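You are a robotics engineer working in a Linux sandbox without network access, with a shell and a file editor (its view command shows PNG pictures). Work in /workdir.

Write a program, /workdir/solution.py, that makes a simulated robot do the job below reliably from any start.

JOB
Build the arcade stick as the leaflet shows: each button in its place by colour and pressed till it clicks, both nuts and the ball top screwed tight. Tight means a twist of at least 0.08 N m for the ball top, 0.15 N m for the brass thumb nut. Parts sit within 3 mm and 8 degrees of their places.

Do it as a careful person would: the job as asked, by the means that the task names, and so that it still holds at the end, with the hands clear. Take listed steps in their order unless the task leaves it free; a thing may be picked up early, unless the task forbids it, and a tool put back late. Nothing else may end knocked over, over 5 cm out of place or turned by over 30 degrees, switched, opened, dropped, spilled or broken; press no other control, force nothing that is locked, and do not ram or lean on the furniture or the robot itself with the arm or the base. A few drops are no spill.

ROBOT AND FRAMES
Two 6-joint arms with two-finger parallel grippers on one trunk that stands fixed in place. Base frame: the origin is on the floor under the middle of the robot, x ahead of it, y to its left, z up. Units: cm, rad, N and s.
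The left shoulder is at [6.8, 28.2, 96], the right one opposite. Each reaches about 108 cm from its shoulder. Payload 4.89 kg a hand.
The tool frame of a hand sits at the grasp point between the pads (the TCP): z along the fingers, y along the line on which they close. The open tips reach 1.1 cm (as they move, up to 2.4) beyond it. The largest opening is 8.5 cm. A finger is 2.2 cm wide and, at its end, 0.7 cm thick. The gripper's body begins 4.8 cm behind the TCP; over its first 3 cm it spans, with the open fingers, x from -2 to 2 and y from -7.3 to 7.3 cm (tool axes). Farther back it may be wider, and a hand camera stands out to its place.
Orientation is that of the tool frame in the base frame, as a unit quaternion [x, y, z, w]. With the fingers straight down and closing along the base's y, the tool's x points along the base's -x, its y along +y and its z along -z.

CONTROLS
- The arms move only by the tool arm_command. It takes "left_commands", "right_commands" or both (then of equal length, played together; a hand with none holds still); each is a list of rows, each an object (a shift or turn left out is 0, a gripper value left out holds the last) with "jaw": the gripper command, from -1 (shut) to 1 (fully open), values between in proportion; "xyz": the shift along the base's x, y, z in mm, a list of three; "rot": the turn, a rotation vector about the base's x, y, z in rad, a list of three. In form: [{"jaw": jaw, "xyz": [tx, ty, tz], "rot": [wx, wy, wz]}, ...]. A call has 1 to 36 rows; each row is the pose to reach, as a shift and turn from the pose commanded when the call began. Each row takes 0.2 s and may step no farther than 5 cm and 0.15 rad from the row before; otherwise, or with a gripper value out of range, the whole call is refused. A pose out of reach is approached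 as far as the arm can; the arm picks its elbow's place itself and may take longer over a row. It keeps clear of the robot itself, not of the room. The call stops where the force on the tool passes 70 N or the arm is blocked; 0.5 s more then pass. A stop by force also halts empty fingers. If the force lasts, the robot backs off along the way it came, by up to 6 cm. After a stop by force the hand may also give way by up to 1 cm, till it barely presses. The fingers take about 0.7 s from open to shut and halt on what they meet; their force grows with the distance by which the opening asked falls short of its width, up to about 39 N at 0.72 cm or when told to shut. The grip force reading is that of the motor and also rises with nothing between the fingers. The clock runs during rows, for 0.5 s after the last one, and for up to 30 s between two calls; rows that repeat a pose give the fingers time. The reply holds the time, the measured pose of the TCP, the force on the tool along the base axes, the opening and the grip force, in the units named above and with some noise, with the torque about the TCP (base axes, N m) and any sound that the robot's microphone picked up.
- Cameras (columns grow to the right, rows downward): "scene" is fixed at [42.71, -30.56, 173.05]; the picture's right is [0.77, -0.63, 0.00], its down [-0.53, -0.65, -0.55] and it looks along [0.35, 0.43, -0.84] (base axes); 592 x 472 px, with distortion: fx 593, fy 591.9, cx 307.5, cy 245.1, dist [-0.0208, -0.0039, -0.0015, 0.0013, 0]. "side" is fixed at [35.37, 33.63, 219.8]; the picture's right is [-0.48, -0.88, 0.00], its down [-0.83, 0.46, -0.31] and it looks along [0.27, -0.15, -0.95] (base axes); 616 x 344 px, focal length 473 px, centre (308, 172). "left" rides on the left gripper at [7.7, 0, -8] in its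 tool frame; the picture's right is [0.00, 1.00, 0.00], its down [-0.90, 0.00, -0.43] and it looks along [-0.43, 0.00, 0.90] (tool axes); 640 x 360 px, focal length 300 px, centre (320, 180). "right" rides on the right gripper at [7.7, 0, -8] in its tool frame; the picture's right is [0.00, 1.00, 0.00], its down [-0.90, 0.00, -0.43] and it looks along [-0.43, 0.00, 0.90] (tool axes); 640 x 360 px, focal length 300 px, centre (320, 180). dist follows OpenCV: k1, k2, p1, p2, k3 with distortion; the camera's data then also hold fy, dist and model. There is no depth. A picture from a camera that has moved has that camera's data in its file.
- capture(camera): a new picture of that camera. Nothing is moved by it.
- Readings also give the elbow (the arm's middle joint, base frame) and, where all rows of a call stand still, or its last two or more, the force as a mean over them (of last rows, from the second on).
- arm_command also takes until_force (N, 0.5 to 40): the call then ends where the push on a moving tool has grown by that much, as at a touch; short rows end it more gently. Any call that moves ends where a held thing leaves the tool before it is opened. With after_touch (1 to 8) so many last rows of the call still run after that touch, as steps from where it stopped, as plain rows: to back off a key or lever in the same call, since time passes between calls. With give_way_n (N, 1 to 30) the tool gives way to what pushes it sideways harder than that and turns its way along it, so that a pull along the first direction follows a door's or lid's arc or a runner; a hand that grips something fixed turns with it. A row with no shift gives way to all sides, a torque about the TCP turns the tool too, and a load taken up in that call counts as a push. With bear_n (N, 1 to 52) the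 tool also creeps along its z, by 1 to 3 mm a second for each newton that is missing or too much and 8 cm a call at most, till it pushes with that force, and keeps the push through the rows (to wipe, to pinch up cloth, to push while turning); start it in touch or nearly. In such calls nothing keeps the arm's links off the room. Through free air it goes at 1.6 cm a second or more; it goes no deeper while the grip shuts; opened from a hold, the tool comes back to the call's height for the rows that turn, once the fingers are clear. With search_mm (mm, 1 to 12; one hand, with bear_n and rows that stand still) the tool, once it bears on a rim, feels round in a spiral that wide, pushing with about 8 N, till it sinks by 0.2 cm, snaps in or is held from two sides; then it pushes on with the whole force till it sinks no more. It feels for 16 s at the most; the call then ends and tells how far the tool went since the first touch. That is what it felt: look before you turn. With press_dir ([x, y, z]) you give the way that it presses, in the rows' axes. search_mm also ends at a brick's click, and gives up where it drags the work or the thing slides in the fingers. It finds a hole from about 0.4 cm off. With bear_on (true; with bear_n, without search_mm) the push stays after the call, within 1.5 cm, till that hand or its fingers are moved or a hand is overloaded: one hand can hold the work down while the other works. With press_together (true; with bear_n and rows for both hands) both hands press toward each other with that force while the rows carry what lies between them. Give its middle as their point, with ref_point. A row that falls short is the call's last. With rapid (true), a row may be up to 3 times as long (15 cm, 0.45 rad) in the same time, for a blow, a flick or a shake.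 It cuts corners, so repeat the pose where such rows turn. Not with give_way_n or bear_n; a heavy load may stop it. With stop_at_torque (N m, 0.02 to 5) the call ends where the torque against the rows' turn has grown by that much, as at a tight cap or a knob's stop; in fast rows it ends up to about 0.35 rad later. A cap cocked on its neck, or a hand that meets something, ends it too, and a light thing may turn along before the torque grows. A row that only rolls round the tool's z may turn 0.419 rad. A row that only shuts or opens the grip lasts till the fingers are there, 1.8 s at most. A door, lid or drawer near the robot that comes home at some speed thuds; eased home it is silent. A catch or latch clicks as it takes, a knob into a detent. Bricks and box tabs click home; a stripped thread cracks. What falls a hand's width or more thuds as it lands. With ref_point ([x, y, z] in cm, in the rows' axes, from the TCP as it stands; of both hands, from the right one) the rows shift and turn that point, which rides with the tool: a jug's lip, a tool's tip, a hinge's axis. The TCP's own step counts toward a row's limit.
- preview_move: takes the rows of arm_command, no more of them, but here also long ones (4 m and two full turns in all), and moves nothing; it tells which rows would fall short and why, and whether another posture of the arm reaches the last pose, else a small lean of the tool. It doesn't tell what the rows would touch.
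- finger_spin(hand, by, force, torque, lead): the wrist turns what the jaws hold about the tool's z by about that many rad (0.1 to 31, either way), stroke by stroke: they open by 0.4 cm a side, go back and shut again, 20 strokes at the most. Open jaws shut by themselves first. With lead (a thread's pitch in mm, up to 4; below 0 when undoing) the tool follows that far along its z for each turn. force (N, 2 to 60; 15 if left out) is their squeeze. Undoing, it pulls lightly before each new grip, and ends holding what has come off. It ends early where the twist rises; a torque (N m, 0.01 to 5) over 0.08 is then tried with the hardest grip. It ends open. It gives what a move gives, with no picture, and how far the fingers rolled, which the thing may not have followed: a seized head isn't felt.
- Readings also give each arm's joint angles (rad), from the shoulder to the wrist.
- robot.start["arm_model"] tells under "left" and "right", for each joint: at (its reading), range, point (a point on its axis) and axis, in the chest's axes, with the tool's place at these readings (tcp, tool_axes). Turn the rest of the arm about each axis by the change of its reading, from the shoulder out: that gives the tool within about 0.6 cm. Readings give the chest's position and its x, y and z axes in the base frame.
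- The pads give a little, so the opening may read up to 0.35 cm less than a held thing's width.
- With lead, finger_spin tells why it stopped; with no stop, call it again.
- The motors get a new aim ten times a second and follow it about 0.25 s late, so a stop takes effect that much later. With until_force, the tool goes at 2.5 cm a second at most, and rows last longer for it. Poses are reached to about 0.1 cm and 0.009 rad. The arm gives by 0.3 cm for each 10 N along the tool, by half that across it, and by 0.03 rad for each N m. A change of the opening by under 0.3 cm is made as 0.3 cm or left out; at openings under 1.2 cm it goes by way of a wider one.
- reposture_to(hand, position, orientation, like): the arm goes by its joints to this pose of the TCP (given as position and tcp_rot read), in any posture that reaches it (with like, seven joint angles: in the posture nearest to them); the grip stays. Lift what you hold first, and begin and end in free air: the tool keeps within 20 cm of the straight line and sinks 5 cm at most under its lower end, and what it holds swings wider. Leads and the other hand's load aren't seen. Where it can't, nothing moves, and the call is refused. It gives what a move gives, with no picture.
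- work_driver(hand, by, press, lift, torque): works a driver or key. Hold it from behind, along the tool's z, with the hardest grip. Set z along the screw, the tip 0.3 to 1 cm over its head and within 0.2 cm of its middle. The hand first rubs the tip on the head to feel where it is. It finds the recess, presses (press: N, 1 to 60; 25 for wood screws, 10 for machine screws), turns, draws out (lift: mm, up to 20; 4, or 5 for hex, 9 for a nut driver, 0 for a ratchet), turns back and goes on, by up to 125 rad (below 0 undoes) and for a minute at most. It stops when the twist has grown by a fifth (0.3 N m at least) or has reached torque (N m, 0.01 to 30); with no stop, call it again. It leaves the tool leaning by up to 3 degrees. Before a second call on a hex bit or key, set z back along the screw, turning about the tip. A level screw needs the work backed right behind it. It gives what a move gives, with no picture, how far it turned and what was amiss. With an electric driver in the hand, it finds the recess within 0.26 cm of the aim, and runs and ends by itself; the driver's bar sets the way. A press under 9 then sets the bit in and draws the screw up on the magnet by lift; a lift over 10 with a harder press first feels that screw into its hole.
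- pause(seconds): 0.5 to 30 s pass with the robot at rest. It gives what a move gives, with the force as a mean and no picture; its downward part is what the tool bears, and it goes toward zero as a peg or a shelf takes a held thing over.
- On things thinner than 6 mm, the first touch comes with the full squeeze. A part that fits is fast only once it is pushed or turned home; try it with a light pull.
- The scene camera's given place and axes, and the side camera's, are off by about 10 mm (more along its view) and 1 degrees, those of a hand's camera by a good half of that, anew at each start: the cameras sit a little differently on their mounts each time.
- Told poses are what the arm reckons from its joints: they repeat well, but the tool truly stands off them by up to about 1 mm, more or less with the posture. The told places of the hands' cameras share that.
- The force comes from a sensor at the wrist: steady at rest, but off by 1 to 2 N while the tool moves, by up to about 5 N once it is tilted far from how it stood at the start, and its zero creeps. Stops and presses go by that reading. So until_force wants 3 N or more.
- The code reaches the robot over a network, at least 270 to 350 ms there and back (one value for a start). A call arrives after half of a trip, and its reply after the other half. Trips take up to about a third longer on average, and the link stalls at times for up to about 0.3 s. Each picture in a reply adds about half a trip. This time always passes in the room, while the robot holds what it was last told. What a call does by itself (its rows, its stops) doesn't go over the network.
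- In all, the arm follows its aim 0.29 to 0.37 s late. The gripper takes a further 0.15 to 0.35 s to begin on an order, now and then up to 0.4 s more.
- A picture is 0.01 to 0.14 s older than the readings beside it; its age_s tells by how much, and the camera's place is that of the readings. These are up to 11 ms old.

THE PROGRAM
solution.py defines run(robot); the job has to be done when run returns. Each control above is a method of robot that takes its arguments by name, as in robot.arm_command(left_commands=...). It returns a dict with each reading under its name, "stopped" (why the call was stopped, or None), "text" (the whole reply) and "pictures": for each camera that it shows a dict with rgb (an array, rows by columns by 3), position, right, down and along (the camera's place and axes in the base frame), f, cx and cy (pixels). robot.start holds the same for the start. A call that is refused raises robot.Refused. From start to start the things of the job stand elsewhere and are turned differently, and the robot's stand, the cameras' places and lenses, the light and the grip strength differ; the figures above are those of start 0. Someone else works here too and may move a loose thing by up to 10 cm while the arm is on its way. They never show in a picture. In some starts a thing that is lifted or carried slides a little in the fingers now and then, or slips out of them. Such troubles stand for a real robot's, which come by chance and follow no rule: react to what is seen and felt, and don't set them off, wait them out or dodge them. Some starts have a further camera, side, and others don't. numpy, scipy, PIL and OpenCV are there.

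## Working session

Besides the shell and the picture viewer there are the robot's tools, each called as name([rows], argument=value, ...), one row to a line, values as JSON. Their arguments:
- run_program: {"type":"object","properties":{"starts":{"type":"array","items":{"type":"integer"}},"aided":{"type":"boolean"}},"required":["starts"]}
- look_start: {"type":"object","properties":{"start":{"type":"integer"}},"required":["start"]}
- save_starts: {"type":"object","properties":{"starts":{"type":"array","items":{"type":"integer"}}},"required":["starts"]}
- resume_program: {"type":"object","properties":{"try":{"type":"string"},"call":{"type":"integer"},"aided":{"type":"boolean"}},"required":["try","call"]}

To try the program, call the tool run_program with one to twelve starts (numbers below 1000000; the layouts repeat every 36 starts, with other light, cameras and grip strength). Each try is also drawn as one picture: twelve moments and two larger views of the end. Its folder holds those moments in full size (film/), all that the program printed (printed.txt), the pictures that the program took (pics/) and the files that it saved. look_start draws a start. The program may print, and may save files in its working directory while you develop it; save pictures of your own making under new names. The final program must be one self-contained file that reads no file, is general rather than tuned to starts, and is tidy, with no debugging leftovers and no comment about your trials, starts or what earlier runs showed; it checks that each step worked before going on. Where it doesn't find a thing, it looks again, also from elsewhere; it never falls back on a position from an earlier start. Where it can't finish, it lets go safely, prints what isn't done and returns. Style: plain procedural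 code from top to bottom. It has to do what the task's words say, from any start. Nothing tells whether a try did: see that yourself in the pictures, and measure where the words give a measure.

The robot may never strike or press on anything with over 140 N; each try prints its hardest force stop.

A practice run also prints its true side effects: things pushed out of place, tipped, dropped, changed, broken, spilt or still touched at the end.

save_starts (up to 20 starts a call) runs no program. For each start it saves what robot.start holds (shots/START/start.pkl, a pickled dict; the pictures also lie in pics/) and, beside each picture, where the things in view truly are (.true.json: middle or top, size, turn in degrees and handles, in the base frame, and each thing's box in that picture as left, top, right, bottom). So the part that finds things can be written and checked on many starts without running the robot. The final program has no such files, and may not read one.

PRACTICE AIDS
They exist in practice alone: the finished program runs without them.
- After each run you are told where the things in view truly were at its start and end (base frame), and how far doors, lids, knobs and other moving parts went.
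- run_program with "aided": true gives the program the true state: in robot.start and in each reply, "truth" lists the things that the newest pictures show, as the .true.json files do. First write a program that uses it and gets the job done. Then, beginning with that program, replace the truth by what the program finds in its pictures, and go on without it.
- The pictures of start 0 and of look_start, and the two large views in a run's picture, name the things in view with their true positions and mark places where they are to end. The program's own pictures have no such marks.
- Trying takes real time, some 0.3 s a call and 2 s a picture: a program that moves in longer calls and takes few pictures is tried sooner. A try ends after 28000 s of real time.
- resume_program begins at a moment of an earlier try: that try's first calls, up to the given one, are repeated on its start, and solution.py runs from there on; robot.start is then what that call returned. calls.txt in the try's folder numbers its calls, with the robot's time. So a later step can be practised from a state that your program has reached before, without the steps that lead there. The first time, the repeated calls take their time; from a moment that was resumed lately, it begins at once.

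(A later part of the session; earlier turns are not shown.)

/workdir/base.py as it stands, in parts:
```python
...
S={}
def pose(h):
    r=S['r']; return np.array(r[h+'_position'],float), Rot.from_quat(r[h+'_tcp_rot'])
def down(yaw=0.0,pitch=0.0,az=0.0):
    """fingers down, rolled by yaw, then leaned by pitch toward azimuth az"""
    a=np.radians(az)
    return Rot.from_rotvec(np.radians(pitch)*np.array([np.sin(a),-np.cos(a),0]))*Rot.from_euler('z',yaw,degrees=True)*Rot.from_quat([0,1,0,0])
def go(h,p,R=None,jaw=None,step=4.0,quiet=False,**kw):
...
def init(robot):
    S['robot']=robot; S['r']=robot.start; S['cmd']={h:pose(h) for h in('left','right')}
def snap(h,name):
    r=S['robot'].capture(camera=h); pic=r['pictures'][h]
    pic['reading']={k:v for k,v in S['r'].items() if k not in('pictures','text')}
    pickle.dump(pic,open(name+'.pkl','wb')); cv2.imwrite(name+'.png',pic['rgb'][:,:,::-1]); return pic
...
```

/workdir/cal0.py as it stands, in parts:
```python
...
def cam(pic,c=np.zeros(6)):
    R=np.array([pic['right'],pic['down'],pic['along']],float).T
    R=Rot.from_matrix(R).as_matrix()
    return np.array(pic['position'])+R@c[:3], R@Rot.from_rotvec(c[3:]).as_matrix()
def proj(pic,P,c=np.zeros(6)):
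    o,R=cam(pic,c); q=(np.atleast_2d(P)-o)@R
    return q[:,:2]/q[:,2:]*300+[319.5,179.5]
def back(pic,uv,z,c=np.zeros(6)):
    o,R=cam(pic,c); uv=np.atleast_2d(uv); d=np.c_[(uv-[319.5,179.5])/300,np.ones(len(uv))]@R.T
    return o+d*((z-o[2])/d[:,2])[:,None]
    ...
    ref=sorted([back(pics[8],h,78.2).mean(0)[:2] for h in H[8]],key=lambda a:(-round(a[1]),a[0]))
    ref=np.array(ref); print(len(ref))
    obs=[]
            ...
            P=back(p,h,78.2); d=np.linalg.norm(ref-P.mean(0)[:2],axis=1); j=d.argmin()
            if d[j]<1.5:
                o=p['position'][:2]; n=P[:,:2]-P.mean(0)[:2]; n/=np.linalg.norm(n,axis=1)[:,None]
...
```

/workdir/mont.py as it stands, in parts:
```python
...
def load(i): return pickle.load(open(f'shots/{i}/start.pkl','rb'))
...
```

```bash
cd /workdir; python3 - <<'EOF'
import re
s=open('cal0.py').read()
s=s.replace("ref=np.array(ref); print(len(ref))","ref=np.array([a for a in ref if not (a[0]>91 and a[1]>51)]); ref=ref[np.abs(ref[:,0]-87.4)<8.5]; ref=ref[np.abs(ref[:,1]-51)<13.6];print(len(ref))")
s=s.replace("if d[j]<1.5:","rr=np.linalg.norm(P[:,:2]-P.mean(0)[:2],axis=1)\n            if d[j]<1.8 and rr.std()<0.15 and rr.mean()<1.7:")
open('cal0.py','w').write(s)
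EOF
python3 cal0.py
```

```text
13
[ 2.45200e-01  8.19800e-01 -1.86200e-01  1.04000e-02 -3.20000e-03
  5.90000e-03  7.81717e+01] 0.02390637792430309
[ 5989.552  -704.361 12086.046]
[-7.871 -0.492  2.29 ]
[-1.139 -4.173  2.931]
[-1.109 -0.141  2.926]
[ 2.704 -2.688  2.936]
[2.734 1.341 2.931]
[2.766 5.575 2.317]
[ 6.535 -2.716  2.941]
[6.564 1.312 2.936]
[6.597 5.544 2.322]
[10.361 -3.351  2.942]
[10.387  0.677  2.933]
[13.252  7.001  0.567]
0 [-0.007  0.009  0.023] 0.0201
1 [ 0.008 -0.015 -0.006] 0.0194
2 [0.031 0.023 0.03 ] 0.0303
3 [ 0.014 -0.003  0.021] 0.0128
4 [-0.027  0.013  0.011] 0.0135
5 [-0.01  -0.019 -0.057] 0.0173
6 [ 0.028 -0.013  0.01 ] 0.0196
7 [0.018 0.023 0.031] 0.0133
8 [-0.014 -0.014 -0.028] 0.0238
9 [-0.009 -0.002 -0.022] 0.0105
10 [ 0.008 -0.011  0.019] 0.0129
11 [-0.011 -0.002 -0.002] 0.0095
12 [-0.012 -0.031  0.063] 0.0383
13 [-0.011  0.014 -0.021] 0.0106
```

```bash
cd /workdir; cat > cal1.py <<'EOF'
import pickle, numpy as np, cv2, sys
from cal0 import *
def holes2(pic,gam):
    g0=pic['rgb'].astype(np.float32).min(2); g=(pic['rgb'].astype(np.float32).mean(2)/255)**gam
    t=0.6*np.percentile(g0,97)
    m=(g0>t).astype(np.uint8)
    cs,h=cv2.findContours(m,cv2.RETR_CCOMP,cv2.CHAIN_APPROX_NONE)
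    out=[]
    for i,c in enumerate(cs):
        if h[0][i][3]>=0 and len(c)>8:
            p=c[:,0].astype(float); ce=p.mean(0); n=p-ce; n/=np.linalg.norm(n,axis=1)[:,None]
            s=np.arange(-3,3.01,0.25); q=p[:,None]+n[:,None]*s[None,:,None]
            v=map_coordinates(g,[q[...,1],q[...,0]],order=1)
            mid=(v[:,:4].mean(1)+v[:,-4:].mean(1))/2
            k=np.clip((v<mid[:,None]).sum(1),1,len(s)-1); r=np.arange(len(p))
            f=(mid-v[r,k-1])/(v[r,k]-v[r,k-1]+1e-6)
            out.append(p+n*(s[k-1]+0.25*np.clip(f,0,1))[:,None])
    return out
uv=np.array([[-13.2,-7,.3],[-7.85,-.5,1.2],[-1.1,-4.2,1.5],[-1.1,-.2,1.5],[2.7,-2.7,1.5],[2.7,1.3,1.5],[2.7,5.5,1.2],[6.5,-2.7,1.5],[6.5,1.3,1.5],[6.5,5.5,1.2],[10.3,-3.3,1.5],[10.3,.7,1.5],[13.2,7,.3]])
ref=np.c_[87.4+uv[:,1],51-uv[:,0],uv[:,2]]
pics=[pickle.load(open(f'runs/005_start0/p{k}.pkl','rb')) for k in range(14)]
c0=np.load('c0.npy')
for gam,free in((1,0),(2.2,0),(2.2,1),(2.2,2)):
    obs=[]
    for k,p in enumerate(pics):
        for h in holes2(p,gam):
            P=back(p,h,78.2,c0); d=np.linalg.norm(ref[:,:2]-P.mean(0)[:2],axis=1); j=d.argmin()
            if d[j]<0.5:
                o=p['position'][:2]; n=P[:,:2]-P.mean(0)[:2]; n/=np.linalg.norm(n,axis=1)[:,None]
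                t=(o-P.mean(0)[:2])/(p['position'][2]-78.2)
                obs.append((k,j,h[n@t>-0.02]))
    N=len(ref)
    def res(x):
        c=x[:6]; z=x[6]; X=x[11:].reshape(N,3); r=[]
        for k,j,h in obs:
            hh=(h-[319.5,179.5]-x[8:10])*(1+x[7]); hh=hh*(1+x[10]*(hh**2).sum(1)/9e4)[:,None]+[319.5,179.5]
            P=back(pics[k],hh,z,c); r.append(np.linalg.norm(P[:,:2]-X[j,:2],axis=1)-X[j,2])
        return np.r_[np.concatenate(r),x[7]*(1e3 if free<1 else 0),x[8:11]*(1e3 if free<2 else 0)]
    s=least_squares(res,np.r_[c0,78.2,0,0,0,0,ref.ravel()],loss='soft_l1',f_scale=0.02)
    print(gam,free,np.round(s.x[:11],4).tolist(), np.median(abs(s.fun)))
    X=s.x[11:].reshape(N,3); a=np.arctan2(X[7,0]-X[4,0],X[4,1]-X[7,1])
    U=np.c_[-X[:,1],X[:,0]]; U-=(U[0]+U[-1])/2; U=U@np.array([[np.cos(a),-np.sin(a)],[np.sin(a),np.cos(a)]])
    print(np.degrees(a),(X[0]+X[-1])/2); print(np.round(np.c_[U,2*X[:,2]],3).T)
EOF
python3 cal1.py
```

```text
1 0 [0.2437, 0.8224, -0.1897, 0.0104, -0.0032, 0.0053, 78.1731, 0.0, -0.0, 0.0, -0.0] 0.010991956483388687
-0.3891623850007579 [87.45109259 51.01053879  0.28232714]
[[-13.214  -7.859  -1.097  -1.098   2.735   2.734   2.734   6.567   6.564
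    6.567  10.397  10.393  13.214]
 [ -7.052  -0.602  -4.232  -0.201  -2.719   1.311   5.546  -2.719   1.31
    5.544  -3.324   0.704   7.052]
 [  0.561   2.291   2.931   2.927   2.937   2.932   2.317   2.941   2.935
    2.32    2.943   2.931   0.568]]
2.2 0 [0.2455, 0.8006, -0.1588, 0.0095, -0.0032, 0.0054, 78.1784, 0.0, -0.0, 0.0, -0.0] 0.01112641542335091
-0.39595194606221906 [87.44765689 51.00918138  0.29879247]
[[-13.195  -7.845  -1.096  -1.097   2.73    2.729   2.729   6.556   6.554
    6.555  10.381  10.377  13.195]
 [ -7.042  -0.602  -4.228  -0.201  -2.716   1.308   5.536  -2.716   1.307
    5.533  -3.321   0.702   7.042]
 [  0.597   2.339   2.97    2.965   2.972   2.967   2.36    2.977   2.97
    2.362   2.982   2.968   0.598]]
2.2 1 [0.2459, 0.7949, -0.0876, 0.0095, -0.0031, 0.0054, 78.1674, 0.0095, 0.0, -0.0, -0.0] 0.010631254559441916
-0.40814453771459736 [87.45844582 51.0074287   0.29912289]
[[-13.291  -7.9    -1.105  -1.107   2.747   2.746   2.746   6.598   6.597
    6.599  10.445  10.444  13.291]
 [ -7.096  -0.609  -4.257  -0.202  -2.734   1.318   5.577  -2.734   1.317
    5.573  -3.344   0.705   7.096]
 [  0.599   2.352   2.994   2.99    2.997   2.992   2.379   2.997   2.991
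    2.376   2.995   2.983   0.598]]
2.2 2 [0.2464, 0.7933, -0.0872, 0.0107, -0.0031, 0.0056, 78.166, 0.0109, 0.0296, -0.3677, -0.0017] 0.010631317768184267
-0.41144330062422035 [87.45949812 51.00887601  0.29942237]
[[-13.302  -7.909  -1.105  -1.107   2.752   2.751   2.751   6.608   6.607
    6.609  10.459  10.457  13.302]
 [ -7.101  -0.608  -4.261  -0.201  -2.737   1.321   5.585  -2.737   1.32
    5.58   -3.347   0.706   7.101]
 [  0.599   2.355   2.998   2.994   3.      2.995   2.382   3.001   2.995
    2.379   2.999   2.987   0.598]]
```

```bash
cd /workdir; cat > rect.py <<'EOF'
import pickle, numpy as np, cv2
from cal0 import proj, back, cam
def L(f): return pickle.load(open(f,'rb'))
def plane(pic,o,ex,ey,w,h,c,k=100,step=0.5,lab=(0,0)):
    xs=(np.arange(int(w*k))-w*k/2)/k; ys=(h*k/2-np.arange(int(h*k)))/k
    X,Y=np.meshgrid(xs,ys); P=np.array(o)+X[...,None]*ex+Y[...,None]*ey
    uv=proj(pic,P.reshape(-1,3),c).reshape(X.shape+(2,)).astype(np.float32)
    im=cv2.remap(pic['rgb'][:,:,::-1],uv[...,0],uv[...,1],cv2.INTER_CUBIC).copy()
    ov=im.copy()
    for x in np.arange(-20,20,step):
        px=int(round((x-lab[0]%step+w/2)*k)); cv2.line(ov,(px,0),(px,im.shape[0]),(255,255,0),1); cv2.putText(im,'%.1f'%(x+lab[0]-lab[0]%step),(px+1,12),0,0.35,(0,0,255),1)
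        py=int(round((h/2-x+lab[1]%step)*k)); cv2.line(ov,(0,py),(im.shape[1],py),(255,255,0),1); cv2.putText(im,'%.1f'%(x+lab[1]-lab[1]%step),(0,py-1),0,0.35,(0,0,255),1)
    return cv2.addWeighted(im,0.7,ov,0.3,0)
def vert(pic,o,w,h,c,k=100):
    d=np.array(o)-cam(pic,c)[0]; d[2]=0; d/=np.linalg.norm(d)
    return plane(pic,o,np.array([d[1],-d[0],0]),np.array([0,0,1.]),w,h,c,k,lab=(0,o[2]))
def top(pic,o,w,h,c,k=100,step=0.5):
    return plane(pic,o,np.array([0,-1.,0]),np.array([1.,0,0]),w,h,c,k,step)
def tri(obs,c):
    A=np.zeros((3,3)); b=np.zeros(3)
    for pic,uv in obs:
        o=cam(pic,c)[0]; d=back(pic,uv,0,c)[0]-o; d/=np.linalg.norm(d); M=np.eye(3)-np.outer(d,d); A+=M; b+=M@o
    return np.linalg.solve(A,b)
def hs(ims):
    H=max(i.shape[0] for i in ims); return np.hstack([cv2.copyMakeBorder(i,0,H-i.shape[0],0,4,cv2.BORDER_CONSTANT) for i in ims])
def vs(ims):
    W=max(i.shape[1] for i in ims); return np.vstack([cv2.copyMakeBorder(i,0,4,0,W-i.shape[1],cv2.BORDER_CONSTANT) for i in ims])
EOF
python3 - <<'EOF'
from rect import *
c=np.array([0.2455, 0.8006, -0.1588, 0.0095, -0.0032, 0.0054]); d='runs/005_start0/'
P=lambda n:L(d+n+'.pkl')
r1=hs([vert(P('u1'),[65.6,60.1,80],4,10,c,90),vert(P('t0'),[79.4,33.1,83],3,4,c,120),vert(P('s1'),[68.9,12.5,77.5],4,4,c,120),vert(P('s0'),[70.6,32.9,77.7],3,6,c,120),vert(P('s0'),[68.9,23.5,77.7],4.4,3,c,100)])
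r2=hs([top(P('t1'),[85.8,27.8,77.2],9,9,c,55),top(P('t3'),[86.4,20,82.2],32,22,c,25,1),top(P('s4'),[68.9,12.5,78.4],5,5,c,100)])
cv2.imwrite('v/g.png',vs([r1,r2]))
EOF
```

```text
(no output)
```

View /workdir/v/g.png

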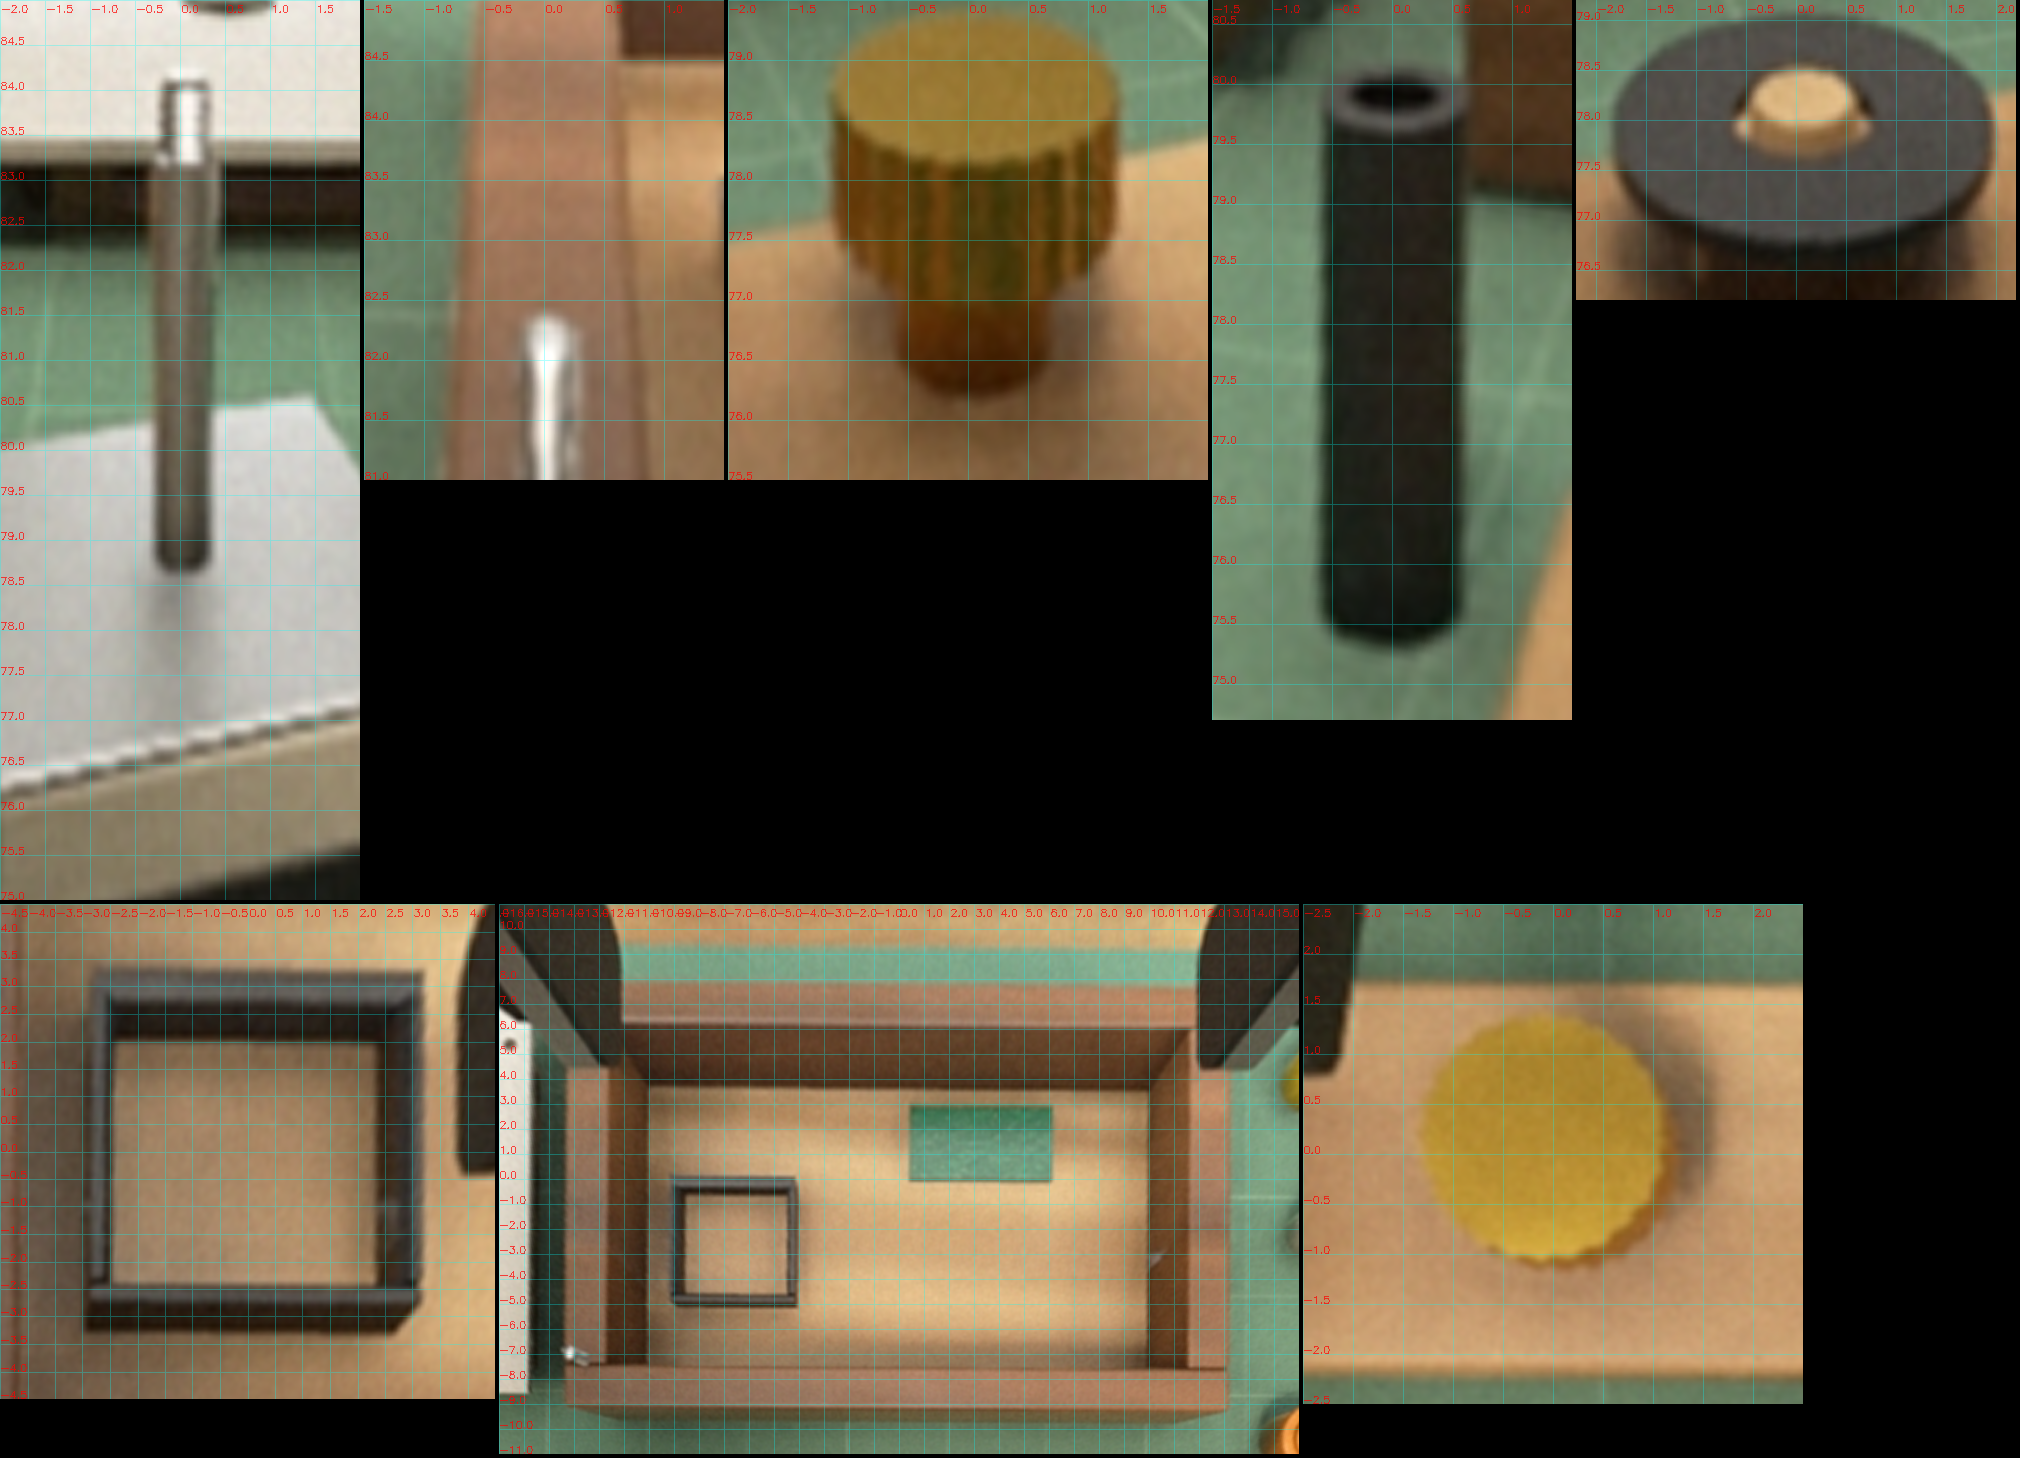

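```bash
cd /workdir; python3 - <<'EOF'
from rect import *
c=np.array([0.2455, 0.8006, -0.1588, 0.0095, -0.0032, 0.0054]); d='runs/005_start0/'
P=lambda n:L(d+n+'.pkl')
r1=hs([top(P(n),[80,32,80.8],7,7,c,70) for n in ('t0','t1','t2','t3')][:4])
r2=hs([top(P(n),[85.8,27.8,77.6],8,8,c,60) for n in ('t1','t2','t3','t4')])
r3=hs([top(P(n),[91,17,76.4],10,8,c,48) for n in ('t1','t2','t3','t4')])
cv2.imwrite('v/g.png',vs([r1,r2,r3]))
EOF
cat base.py > solution.py; cat >> solution.py <<'EOF'
def run(robot):
    init(robot)
    go('left',[75,30,95],down(0,0))
    p=np.array([75,30,95.])
    for d in [(0,0,0),(0,0,0),(.02,0,0),(.04,0,0),(.06,0,0),(.1,0,0),(.15,0,0),(.1,0,0),(.05,0,0),(0,0,0),(0,.05,0),(0,.1,0),(0,.05,0),(0,0,0),(0,0,-1),(0,0,-2),(0,0,-1),(0,0,0)]:
        go('left',p+d)
    for y in (0.1,0.2,0.4,0.6,0.4,0.2,0,-0.2):
        go('left',p,down(y,0))
    R=down(0,0)
    for tgt in ([70,35,90],[80,25,88],[85,20,92]):
        aim=np.array(tgt,float); A=R
        for k in range(5):
            go('left',aim,A,quiet=True); q,Q=pose('left'); e=q-tgt; w=(Q*R.inv()).as_rotvec()
            print(k,np.round(e,2),np.round(w,3),S['r']['left_tcp_rot'])
            aim=aim-e; A=Rot.from_rotvec(-w)*A
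    for j in (0.5,0,-0.2,-0.5,-0.7,-0.9,-1,0,1):
        r=robot.arm_command(left_commands=[{'jaw':j}]); print(j,r['left_gripper_width'],r['left_grasp_force'],r['time'])
        if j in(0,-0.5,-1): snap('left',f'j{j}')
    r=robot.capture(camera='left'); print({k:v for k,v in r.items() if k!='pictures'}, {k:v for k,v in r['pictures']['left'].items() if k!='rgb'})
    print(robot.preview_move(left_commands=[{'xyz':[200,0,0]}]))
EOF
```

```text
(no output)
```

View /workdir/v/g.png

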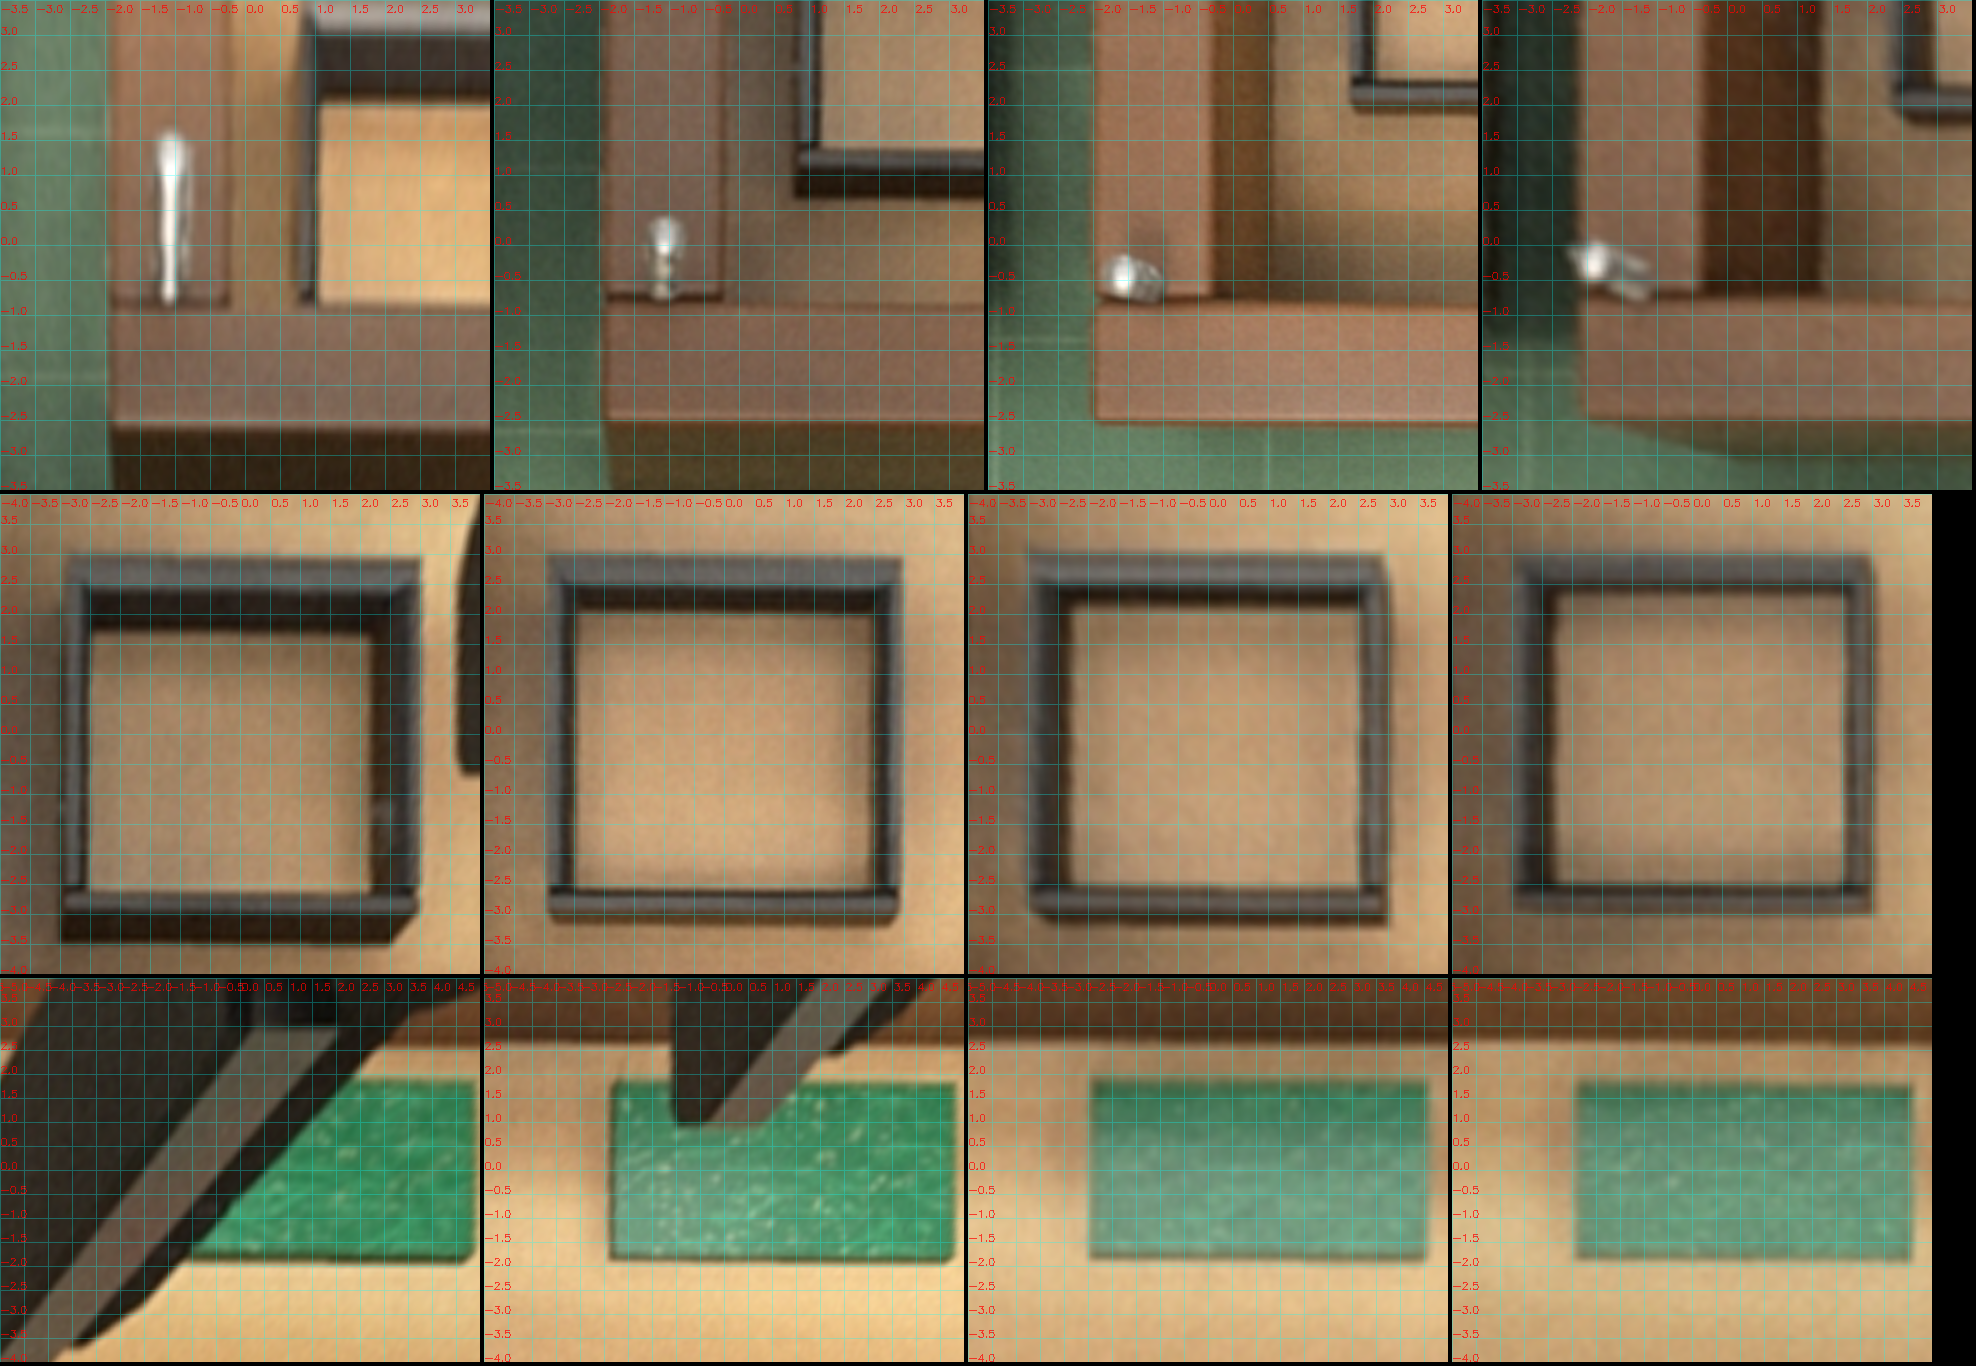

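run_program(starts=[0])

```text
start 0: the program ran to its end; ended at 73 s after 57 calls; force stops 0; side effects: none; picture: runs/006_start0/film.png
truly, at the start (base frame, cm): arcade stick case middle [86.4, 20.0, 78.9], turned -90.0 degrees; lever unit middle [65.6, 60.1, 79.8], turned -164.0 degrees; button panel middle [87.4, 51.0, 78.0], turned -90.0 degrees; shaft sleeve middle [70.6, 32.9, 77.7], turned 31.0 degrees; dust washer middle [68.9, 23.5, 77.9], turned -90.0 degrees; arcade button middle [94.5, -17.3, 77.1], turned -135.0 degrees; arcade button middle [76.5, 0.5, 77.1], turned 100.0 degrees; arcade button middle [94.4, -0.5, 77.1], turned -90.0 degrees; arcade button middle [83.4, -12.1, 77.1], turned -88.0 degrees; arcade button middle [79.4, -7.3, 77.1], turned -90.0 degrees; arcade button middle [86.9, -7.3, 77.1], turned -90.0 degrees; arcade button middle [89.7, -28.8, 76.6], turned 17.0 degrees; arcade button middle [94.4, -7.3, 77.1], turned -90.0 degrees; small arcade button middle [100.9, -9.7, 77.1], turned 14.0 degrees; small arcade button middle [86.9, -0.5, 77.1], turned -90.0 degrees; ball top middle [68.9, 18.0, 78.3], turned -90.0 degrees
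truly, at the end (base frame, cm): arcade stick case middle [86.4, 20.0, 78.9], turned -90.0 degrees; lever unit middle [65.6, 60.1, 79.8], turned -164.0 degrees; button panel middle [87.4, 51.0, 78.0], turned -90.0 degrees; shaft sleeve middle [70.6, 32.9, 77.7], turned 31.0 degrees; dust washer middle [68.9, 23.5, 77.9], turned -90.0 degrees; arcade button middle [94.5, -17.3, 77.1], turned -135.0 degrees; arcade button middle [76.5, 0.5, 77.1], turned 100.0 degrees; arcade button middle [94.4, -0.5, 77.1], turned -90.0 degrees; arcade button middle [83.4, -12.1, 77.1], turned -88.0 degrees; arcade button middle [79.4, -7.3, 77.1], turned -90.0 degrees; arcade button middle [86.9, -7.3, 77.1], turned -90.0 degrees; arcade button middle [89.7, -28.8, 76.6], turned 17.0 degrees; arcade button middle [94.4, -7.3, 77.1], turned -90.0 degrees; small arcade button middle [100.9, -9.7, 77.1], turned 14.0 degrees; small arcade button middle [86.9, -0.5, 77.1], turned -90.0 degrees; ball top middle [68.9, 18.0, 78.3], turned -90.0 degrees
95.] err [-0.01  0.02  0.01] [0. 0. 0.] None [-0.2, 0.3, 0.1] 8.5 24.4 []
left [75. 30. 95.] err [0.01 0.02 0.02] [ 0.     0.    -0.002] None [-0.3, 0.4, 0.1] 8.5 25.6 []
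left [75. 30. 95.] err [0.01 0.02 0.02] [ 0.     0.    -0.003] None [-0.4, 0.4, -0.1] 8.5 26.8 []
left [75. 30. 95.] err [0.01 0.02 0.02] [0.    0.    0.001] None [0.0, 0.4, 0.0] 8.5 28.1 []
left [75. 30. 95.] err [0.01 0.02 0.02] [ 0.     0.    -0.002] None [0.0, 0.3, 0.2] 8.5 29.3 []
left [75. 30. 95.] err [0.01 0.02 0.02] [0.    0.    0.001] None [-0.1, 0.3, -0.2] 8.5 30.6 []
left [75. 30. 95.] err [0.01 0.02 0.02] [0.    0.    0.005] None [-0.2, 0.5, 0.0] 8.5 31.8 []
left [75. 30. 95.] err [0.01 0.02 0.02] [0. 0. 0.] None [0.2, 0.4, -0.2] 8.5 33.0 []
left [75. 30. 95.] err [0.01 0.02 0.02] [0.    0.    0.003] None [0.0, 0.4, 0.0] 8.5 34.2 []
0 [-0.03  0.05  0.  ] [-0.002 -0.002  0.   ] [0.0, 1.0, -0.001, 0.001]
1 [ 0.04 -0.05  0.  ] [0. 0. 0.] [0.0, 1.0, 0.0, 0.0]
2 [-0.02  0.03  0.  ] [0. 0. 0.] [0.0, 1.0, 0.0, 0.0]
3 [-0.03  0.03 -0.01] [0. 0. 0.] [0.0, 1.0, 0.0, 0.0]
4 [ 0.05 -0.05  0.01] [0. 0. 0.] [0.0, 1.0, 0.0, 0.0]
0 [-0.01  0.    0.01] [0.002 0.002 0.   ] [0.0, 1.0, 0.001, -0.001]
1 [-0.03  0.01  0.01] [0. 0. 0.] [0.0, 1.0, 0.0, 0.0]
2 [-0.03  0.01  0.01] [0. 0. 0.] [0.0, 1.0, 0.0, 0.0]
3 [0.13 0.   0.  ] [0. 0. 0.] [0.0, 1.0, 0.0, 0.0]
4 [-0.04  0.   -0.02] [0. 0. 0.] [0.0, 1.0, 0.0, 0.0]
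0 [-0.04  0.    0.02] [0.002 0.    0.   ] [0.0, 1.0, 0.001, 0.0]
1 [ 0.06  0.03 -0.01] [0. 0. 0.] [0.0, 1.0, 0.0, 0.0]
2 [-0.01 -0.05 -0.02] [0. 0. 0.] [0.0, 1.0, 0.0, 0.0]
3 [-0.02  0.08 -0.03] [0. 0. 0.] [0.0, 1.0, 0.0, 0.0]
4 [ 0.01 -0.05  0.  ] [0. 0. 0.] [0.0, 1.0, 0.0, 0.0]
0.5 6.44 0.0 56.4
0 4.25 0.1 58.0
-0.2 3.43 0.1 60.1
-0.5 2.11 0.0 61.6
-0.7 1.25 0.0 63.7
-0.9 0.43 0.0 65.1
-1 0.0 31.3 66.6
0 4.25 0.1 69.0
1 8.5 0.0 72.0
{'stopped': None, 'text': 'taken', 'taken': ''} {'position': array([77.23, 19.92, 99.97]), 'right': array([2.1e-03, 1.0e+00, 5.0e-04]), 'down': array([ 0.902 , -0.0021,  0.4316]), 'along': array([ 4.316e-01, -5.000e-04, -9.020e-01]), 'f': 300.0, 'cx': 320.0, 'cy': 180.0, 'age_s': 0.082}
{'stopped': None, 'text': 'left hand would fall short: row 1 (row 1: joint 3 at its end (1 is at the shoulder); short by 11.5 cm and 0.0 rad; no clear posture reaches the last pose from here)', 'left hand would fall short': 'row 1 (row 1: joint 3 at its end (1 is at the shoulder); short by 11.5 cm and 0.0 rad; no clear posture reaches the last pose from here)', 'pictures': {}}
```

```bash
cd /workdir; cat $(ls -d runs/* | tail -1)/printed.txt | cut -c1-900
```

```text
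left [75. 30. 95.] err [-0.02 -0.02 -0.03] [0.    0.002 0.   ] None [0.0, 0.2, 0.3] 8.5 1.9 []
left [75. 30. 95.] err [-0.02  0.01  0.  ] [0. 0. 0.] None [-0.2, 0.3, 0.2] 8.5 3.1 []
left [75. 30. 95.] err [-0.02  0.01  0.  ] [0. 0. 0.] None [-0.3, 0.3, 0.4] 8.5 4.4 []
left [75.02 30.   95.  ] err [-0.04  0.    0.  ] [0. 0. 0.] None [-0.3, 0.3, 0.2] 8.5 5.6 []
left [75.04 30.   95.  ] err [-0.06  0.    0.  ] [0. 0. 0.] None [-0.1, 0.2, 0.5] 8.5 6.9 []
left [75.06 30.   95.  ] err [-0.08  0.01  0.  ] [0. 0. 0.] None [-0.1, 0.1, 0.3] 8.5 8.2 []
left [75.1 30.  95. ] err [0.03 0.03 0.  ] [0. 0. 0.] None [-0.2, 0.3, 0.2] 8.5 9.5 []
left [75.15 30.   95.  ] err [-0.02  0.03  0.  ] [0. 0. 0.] None [-0.1, 0.3, 0.1] 8.5 10.8 []
left [75.1 30.  95. ] err [0.03 0.03 0.  ] [0. 0. 0.] None [-0.2, 0.0, 0.3] 8.5 12.0 []
left [75.05 30.   95.  ] err [0.08 0.03 0.  ] [0. 0. 0.] None [-0.1, 0.1, 0.1] 8.5 13.2 []
left [75. 30. 95.] err [-0.01  0.02  0.01] [0. 0. 0.] None [-0.2, 0.1, 0.5] 8.5 14.5 []
left [75.   30.05 95.  ] err [-0.01 -0.03  0.01] [0. 0. 0.] None [-0.3, 0.2, 0.5] 8.5 15.7 []
left [75.  30.1 95. ] err [-0.02  0.05 -0.01] [0. 0. 0.] None [-0.1, 0.5, 0.0] 8.5 16.9 []
left [75.   30.05 95.  ] err [ 0.    0.08 -0.02] [0. 0. 0.] None [0.1, 0.4, 0.1] 8.5 18.1 []
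left [75. 30. 95.] err [ 0.01  0.03 -0.02] [0. 0. 0.] None [0.1, 0.4, -0.1] 8.5 19.4 []
left [75. 30. 94.] err [0.02 0.04 0.01] [0. 0. 0.] None [0.0, 0.1, 0.1] 8.5 20.6 []
left [75. 30. 93.] err [ 0.    0.   -0.02] [0. 0. 0.] None [0.3, 0.1, 0.5] 8.5 21.8 []
left [75. 30. 94.] err [0.01 0.02 0.01] [ 0.    -0.002  0.   ] None [-0.1, 0.1, 0.3] 8.5 23.1 []
left [75. 30. 95.] err [-0.01  0.02  0.01] [0. 0. 0.] None [-0.2, 0.3, 0.1] 8.5 24.4 []
left [75. 30. 95.] err [0.01 0.02 0.02] [ 0.     0.    -0.002] None [-0.3, 0.4, 0.1] 8.5 25.6 []
left [75. 30. 95.] err [0.01 0.02 0.02] [ 0.     0.    -0.003] None [-0.4, 0.4, -0.1] 8.5 26.8 []
left [75. 30. 95.] err [0.01 0.02 0.02] [0.    0.    0.001] None [0.0, 0.4, 0.0] 8.5 28.1 []
left [75. 30. 95.] err [0.01 0.02 0.02] [ 0.     0.    -0.002] None [0.0, 0.3, 0.2] 8.5 29.3 []
left [75. 30. 95.] err [0.01 0.02 0.02] [0.    0.    0.001] None [-0.1, 0.3, -0.2] 8.5 30.6 []
left [75. 30. 95.] err [0.01 0.02 0.02] [0.    0.    0.005] None [-0.2, 0.5, 0.0] 8.5 31.8 []
left [75. 30. 95.] err [0.01 0.02 0.02] [0. 0. 0.] None [0.2, 0.4, -0.2] 8.5 33.0 []
left [75. 30. 95.] err [0.01 0.02 0.02] [0.    0.    0.003] None [0.0, 0.4, 0.0] 8.5 34.2 []
0 [-0.03  0.05  0.  ] [-0.002 -0.002  0.   ] [0.0, 1.0, -0.001, 0.001]
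1 [ 0.04 -0.05  0.  ] [0. 0. 0.] [0.0, 1.0, 0.0, 0.0]
2 [-0.02  0.03  0.  ] [0. 0. 0.] [0.0, 1.0, 0.0, 0.0]
3 [-0.03  0.03 -0.01] [0. 0. 0.] [0.0, 1.0, 0.0, 0.0]
4 [ 0.05 -0.05  0.01] [0. 0. 0.] [0.0, 1.0, 0.0, 0.0]
0 [-0.01  0.    0.01] [0.002 0.002 0.   ] [0.0, 1.0, 0.001, -0.001]
1 [-0.03  0.01  0.01] [0. 0. 0.] [0.0, 1.0, 0.0, 0.0]
2 [-0.03  0.01  0.01] [0. 0. 0.] [0.0, 1.0, 0.0, 0.0]
3 [0.13 0.   0.  ] [0. 0. 0.] [0.0, 1.0, 0.0, 0.0]
4 [-0.04  0.   -0.02] [0. 0. 0.] [0.0, 1.0, 0.0, 0.0]
0 [-0.04  0.    0.02] [0.002 0.    0.   ] [0.0, 1.0, 0.001, 0.0]
1 [ 0.06  0.03 -0.01] [0. 0. 0.] [0.0, 1.0, 0.0, 0.0]
2 [-0.01 -0.05 -0.02] [0. 0. 0.] [0.0, 1.0, 0.0, 0.0]
3 [-0.02  0.08 -0.03] [0. 0. 0.] [0.0, 1.0, 0.0, 0.0]
4 [ 0.01 -0.05  0.  ] [0. 0. 0.] [0.0, 1.0, 0.0, 0.0]
0.5 6.44 0.0 56.4
0 4.25 0.1 58.0
-0.2 3.43 0.1 60.1
-0.5 2.11 0.0 61.6
-0.7 1.25 0.0 63.7
-0.9 0.43 0.0 65.1
-1 0.0 31.3 66.6
0 4.25 0.1 69.0
1 8.5 0.0 72.0
{'stopped': None, 'text': 'taken', 'taken': ''} {'position': array([77.23, 19.92, 99.97]), 'right': array([2.1e-03, 1.0e+00, 5.0e-04]), 'down': array([ 0.902 , -0.0021,  0.4316]), 'along': array([ 4.316e-01, -5.000e-04, -9.020e-01]), 'f': 300.0, 'cx': 320.0, 'cy': 180.0, 'age_s': 0.082}
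{'stopped': None, 'text': 'left hand would fall short: row 1 (row 1: joint 3 at its end (1 is at the shoulder); short by 11.5 cm and 0.0 rad; no clear posture reaches the last pose from here)', 'left hand would fall short': 'row 1 (row 1: joint 3 at its end (1 is at the shoulder); short by 11.5 cm and 0.0 rad; no clear posture reaches the last pose from here)', 'pictures': {}}
```

```bash
cd /workdir
cat > base.py <<'EOF'
import numpy as np, cv2, pickle
from scipy.spatial.transform import Rotation as Rot
S={}
DOWN=Rot.from_quat([0,1,0,0])
def pose(h):
    r=S['r']; return np.array(r[h+'_position'],float), Rot.from_quat(r[h+'_tcp_rot'])
def down(yaw=0.0,pitch=0.0,az=0.0):
    a=np.radians(az)
    return Rot.from_rotvec(np.radians(pitch)*np.array([np.sin(a),-np.cos(a),0]))*Rot.from_euler('z',yaw,degrees=True)*DOWN
def extra(r):
    return [l for l in r['text'].split('\n') if not l.startswith(('left_','right_','chest','time','left joints','right joints'))]
def show(h,r,tag=''):
    S['r']=r
    print(tag,r['time'],r[h+'_position'],np.round((pose(h)[1]*DOWN.inv()).as_rotvec(),3),'F',r[h+'_ft_force'],'T',r[h+'_ft_torque'],'w',r[h+'_gripper_width'],r[h+'_grasp_force'],extra(r))
def go(h,p,R=None,jaw=None,step=4.0,tag=None,hold=0,**kw):
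    robot=S['robot']
    p0,R0=S['cmd'][h]
    if R is None: R=R0
    p=np.array(p,float); d=p-p0; w=(R*R0.inv()).as_rotvec()
    n=max(1,int(np.ceil(max(np.linalg.norm(d)/step,np.linalg.norm(w)/0.13))))
    rows=[{'xyz':list(d*10*min(i+1,n)/n),'rot':list(w*min(i+1,n)/n)} for i in range(n+hold)]
    if jaw is not None:
        for r in rows: r['jaw']=jaw
    r=robot.arm_command(**{h+'_commands':rows},**kw)
    S['r']=r; S['cmd'][h]=(p,R)
    q,Q=pose(h)
    if r['stopped'] or np.linalg.norm(q-p)>1.5 or 'bear_n' in kw: S['cmd'][h]=q,Q
    if tag or extra(r): show(h,r,tag or '')
    return r
def rel(h,d,**kw): return go(h,S['cmd'][h][0]+d,**kw)
def grip(h,w,tag=None):
    r=S['robot'].arm_command(**{h+'_commands':[{'jaw':max(-1,w/4.25-1)}]}); S['r']=r
    if tag: show(h,r,tag)
def init(robot):
    S['robot']=robot; S['r']=robot.start; S['cmd']={h:pose(h) for h in('left','right')}
def snap(h,name):
    r=S['robot'].capture(camera=h); pic=r['pictures'][h]
    pic['reading']={k:v for k,v in S['r'].items() if k not in('pictures','text')}
    pickle.dump(pic,open(name+'.pkl','wb')); cv2.imwrite(name+'.png',pic['rgb'][:,:,::-1]); return pic
CAM=np.array([7.7,0,-8.0]); LOOK=np.array([-0.4316,0,0.902])
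def view(h,target,dist,R,name):
    p=np.array(target,float)-R.apply(CAM+LOOK*dist)
    go(h,p,R); return snap(h,name)
EOF
cat base.py > solution.py; cat >> solution.py <<'EOF'
def run(robot):
    init(robot); h='left'
    R=down(16)
    go(h,[65.6,60.1,90],R); grip(h,7)
    go(h,[65.6,60.1,79.95],tag='at lever'); grip(h,0,'grip'); snap(h,'lev0')
    go(h,[65.6,60.1,90],tag='lift')
    go(h,[85.8,27.8,90],down(90)); snap(h,'lev1')
    go(h,[85.8,27.8,83],tag='over')
    go(h,[85.8,27.8,80],step=0.25,until_force=8,tag='down'); snap(h,'lev2')
    go(h,S['cmd'][h][0],hold=5,bear_n=25,tag='bear')
    grip(h,6,'open'); rel(h,[0,0,10]); snap(h,'lev3')
    # panel by holes (-1.1,-4.2),(-1.1,-.2)
    go(h,[85.2,52.1,90],down(90)); grip(h,2.9,'pre')
    go(h,[85.2,52.1,82],tag='over'); snap(h,'pan0')
    go(h,[85.2,52.1,79.2],step=0.25,until_force=6,tag='in'); snap(h,'pan1')
    grip(h,0,'grip'); snap(h,'pan2')
    rel(h,[0,0,1],step=0.5,tag='lift1'); snap(h,'pan3')
    rel(h,[0,0,8],tag='lift'); snap(h,'pan4')
    go(h,[84.2,21.1,88.2],tag='over'); snap(h,'pan5')
    go(h,[84.2,21.1,84.2],tag='over'); snap(h,'pan6')
    go(h,[84.2,21.1,81.5],step=0.2,until_force=6,tag='down'); snap(h,'pan7')
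    grip(h,2.9,'open'); rel(h,[0,0,10]); snap(h,'pan8')
    go(h,[75,25,95],down(0)); snap(h,'pan9')
EOF
```

```text
(no output)
```

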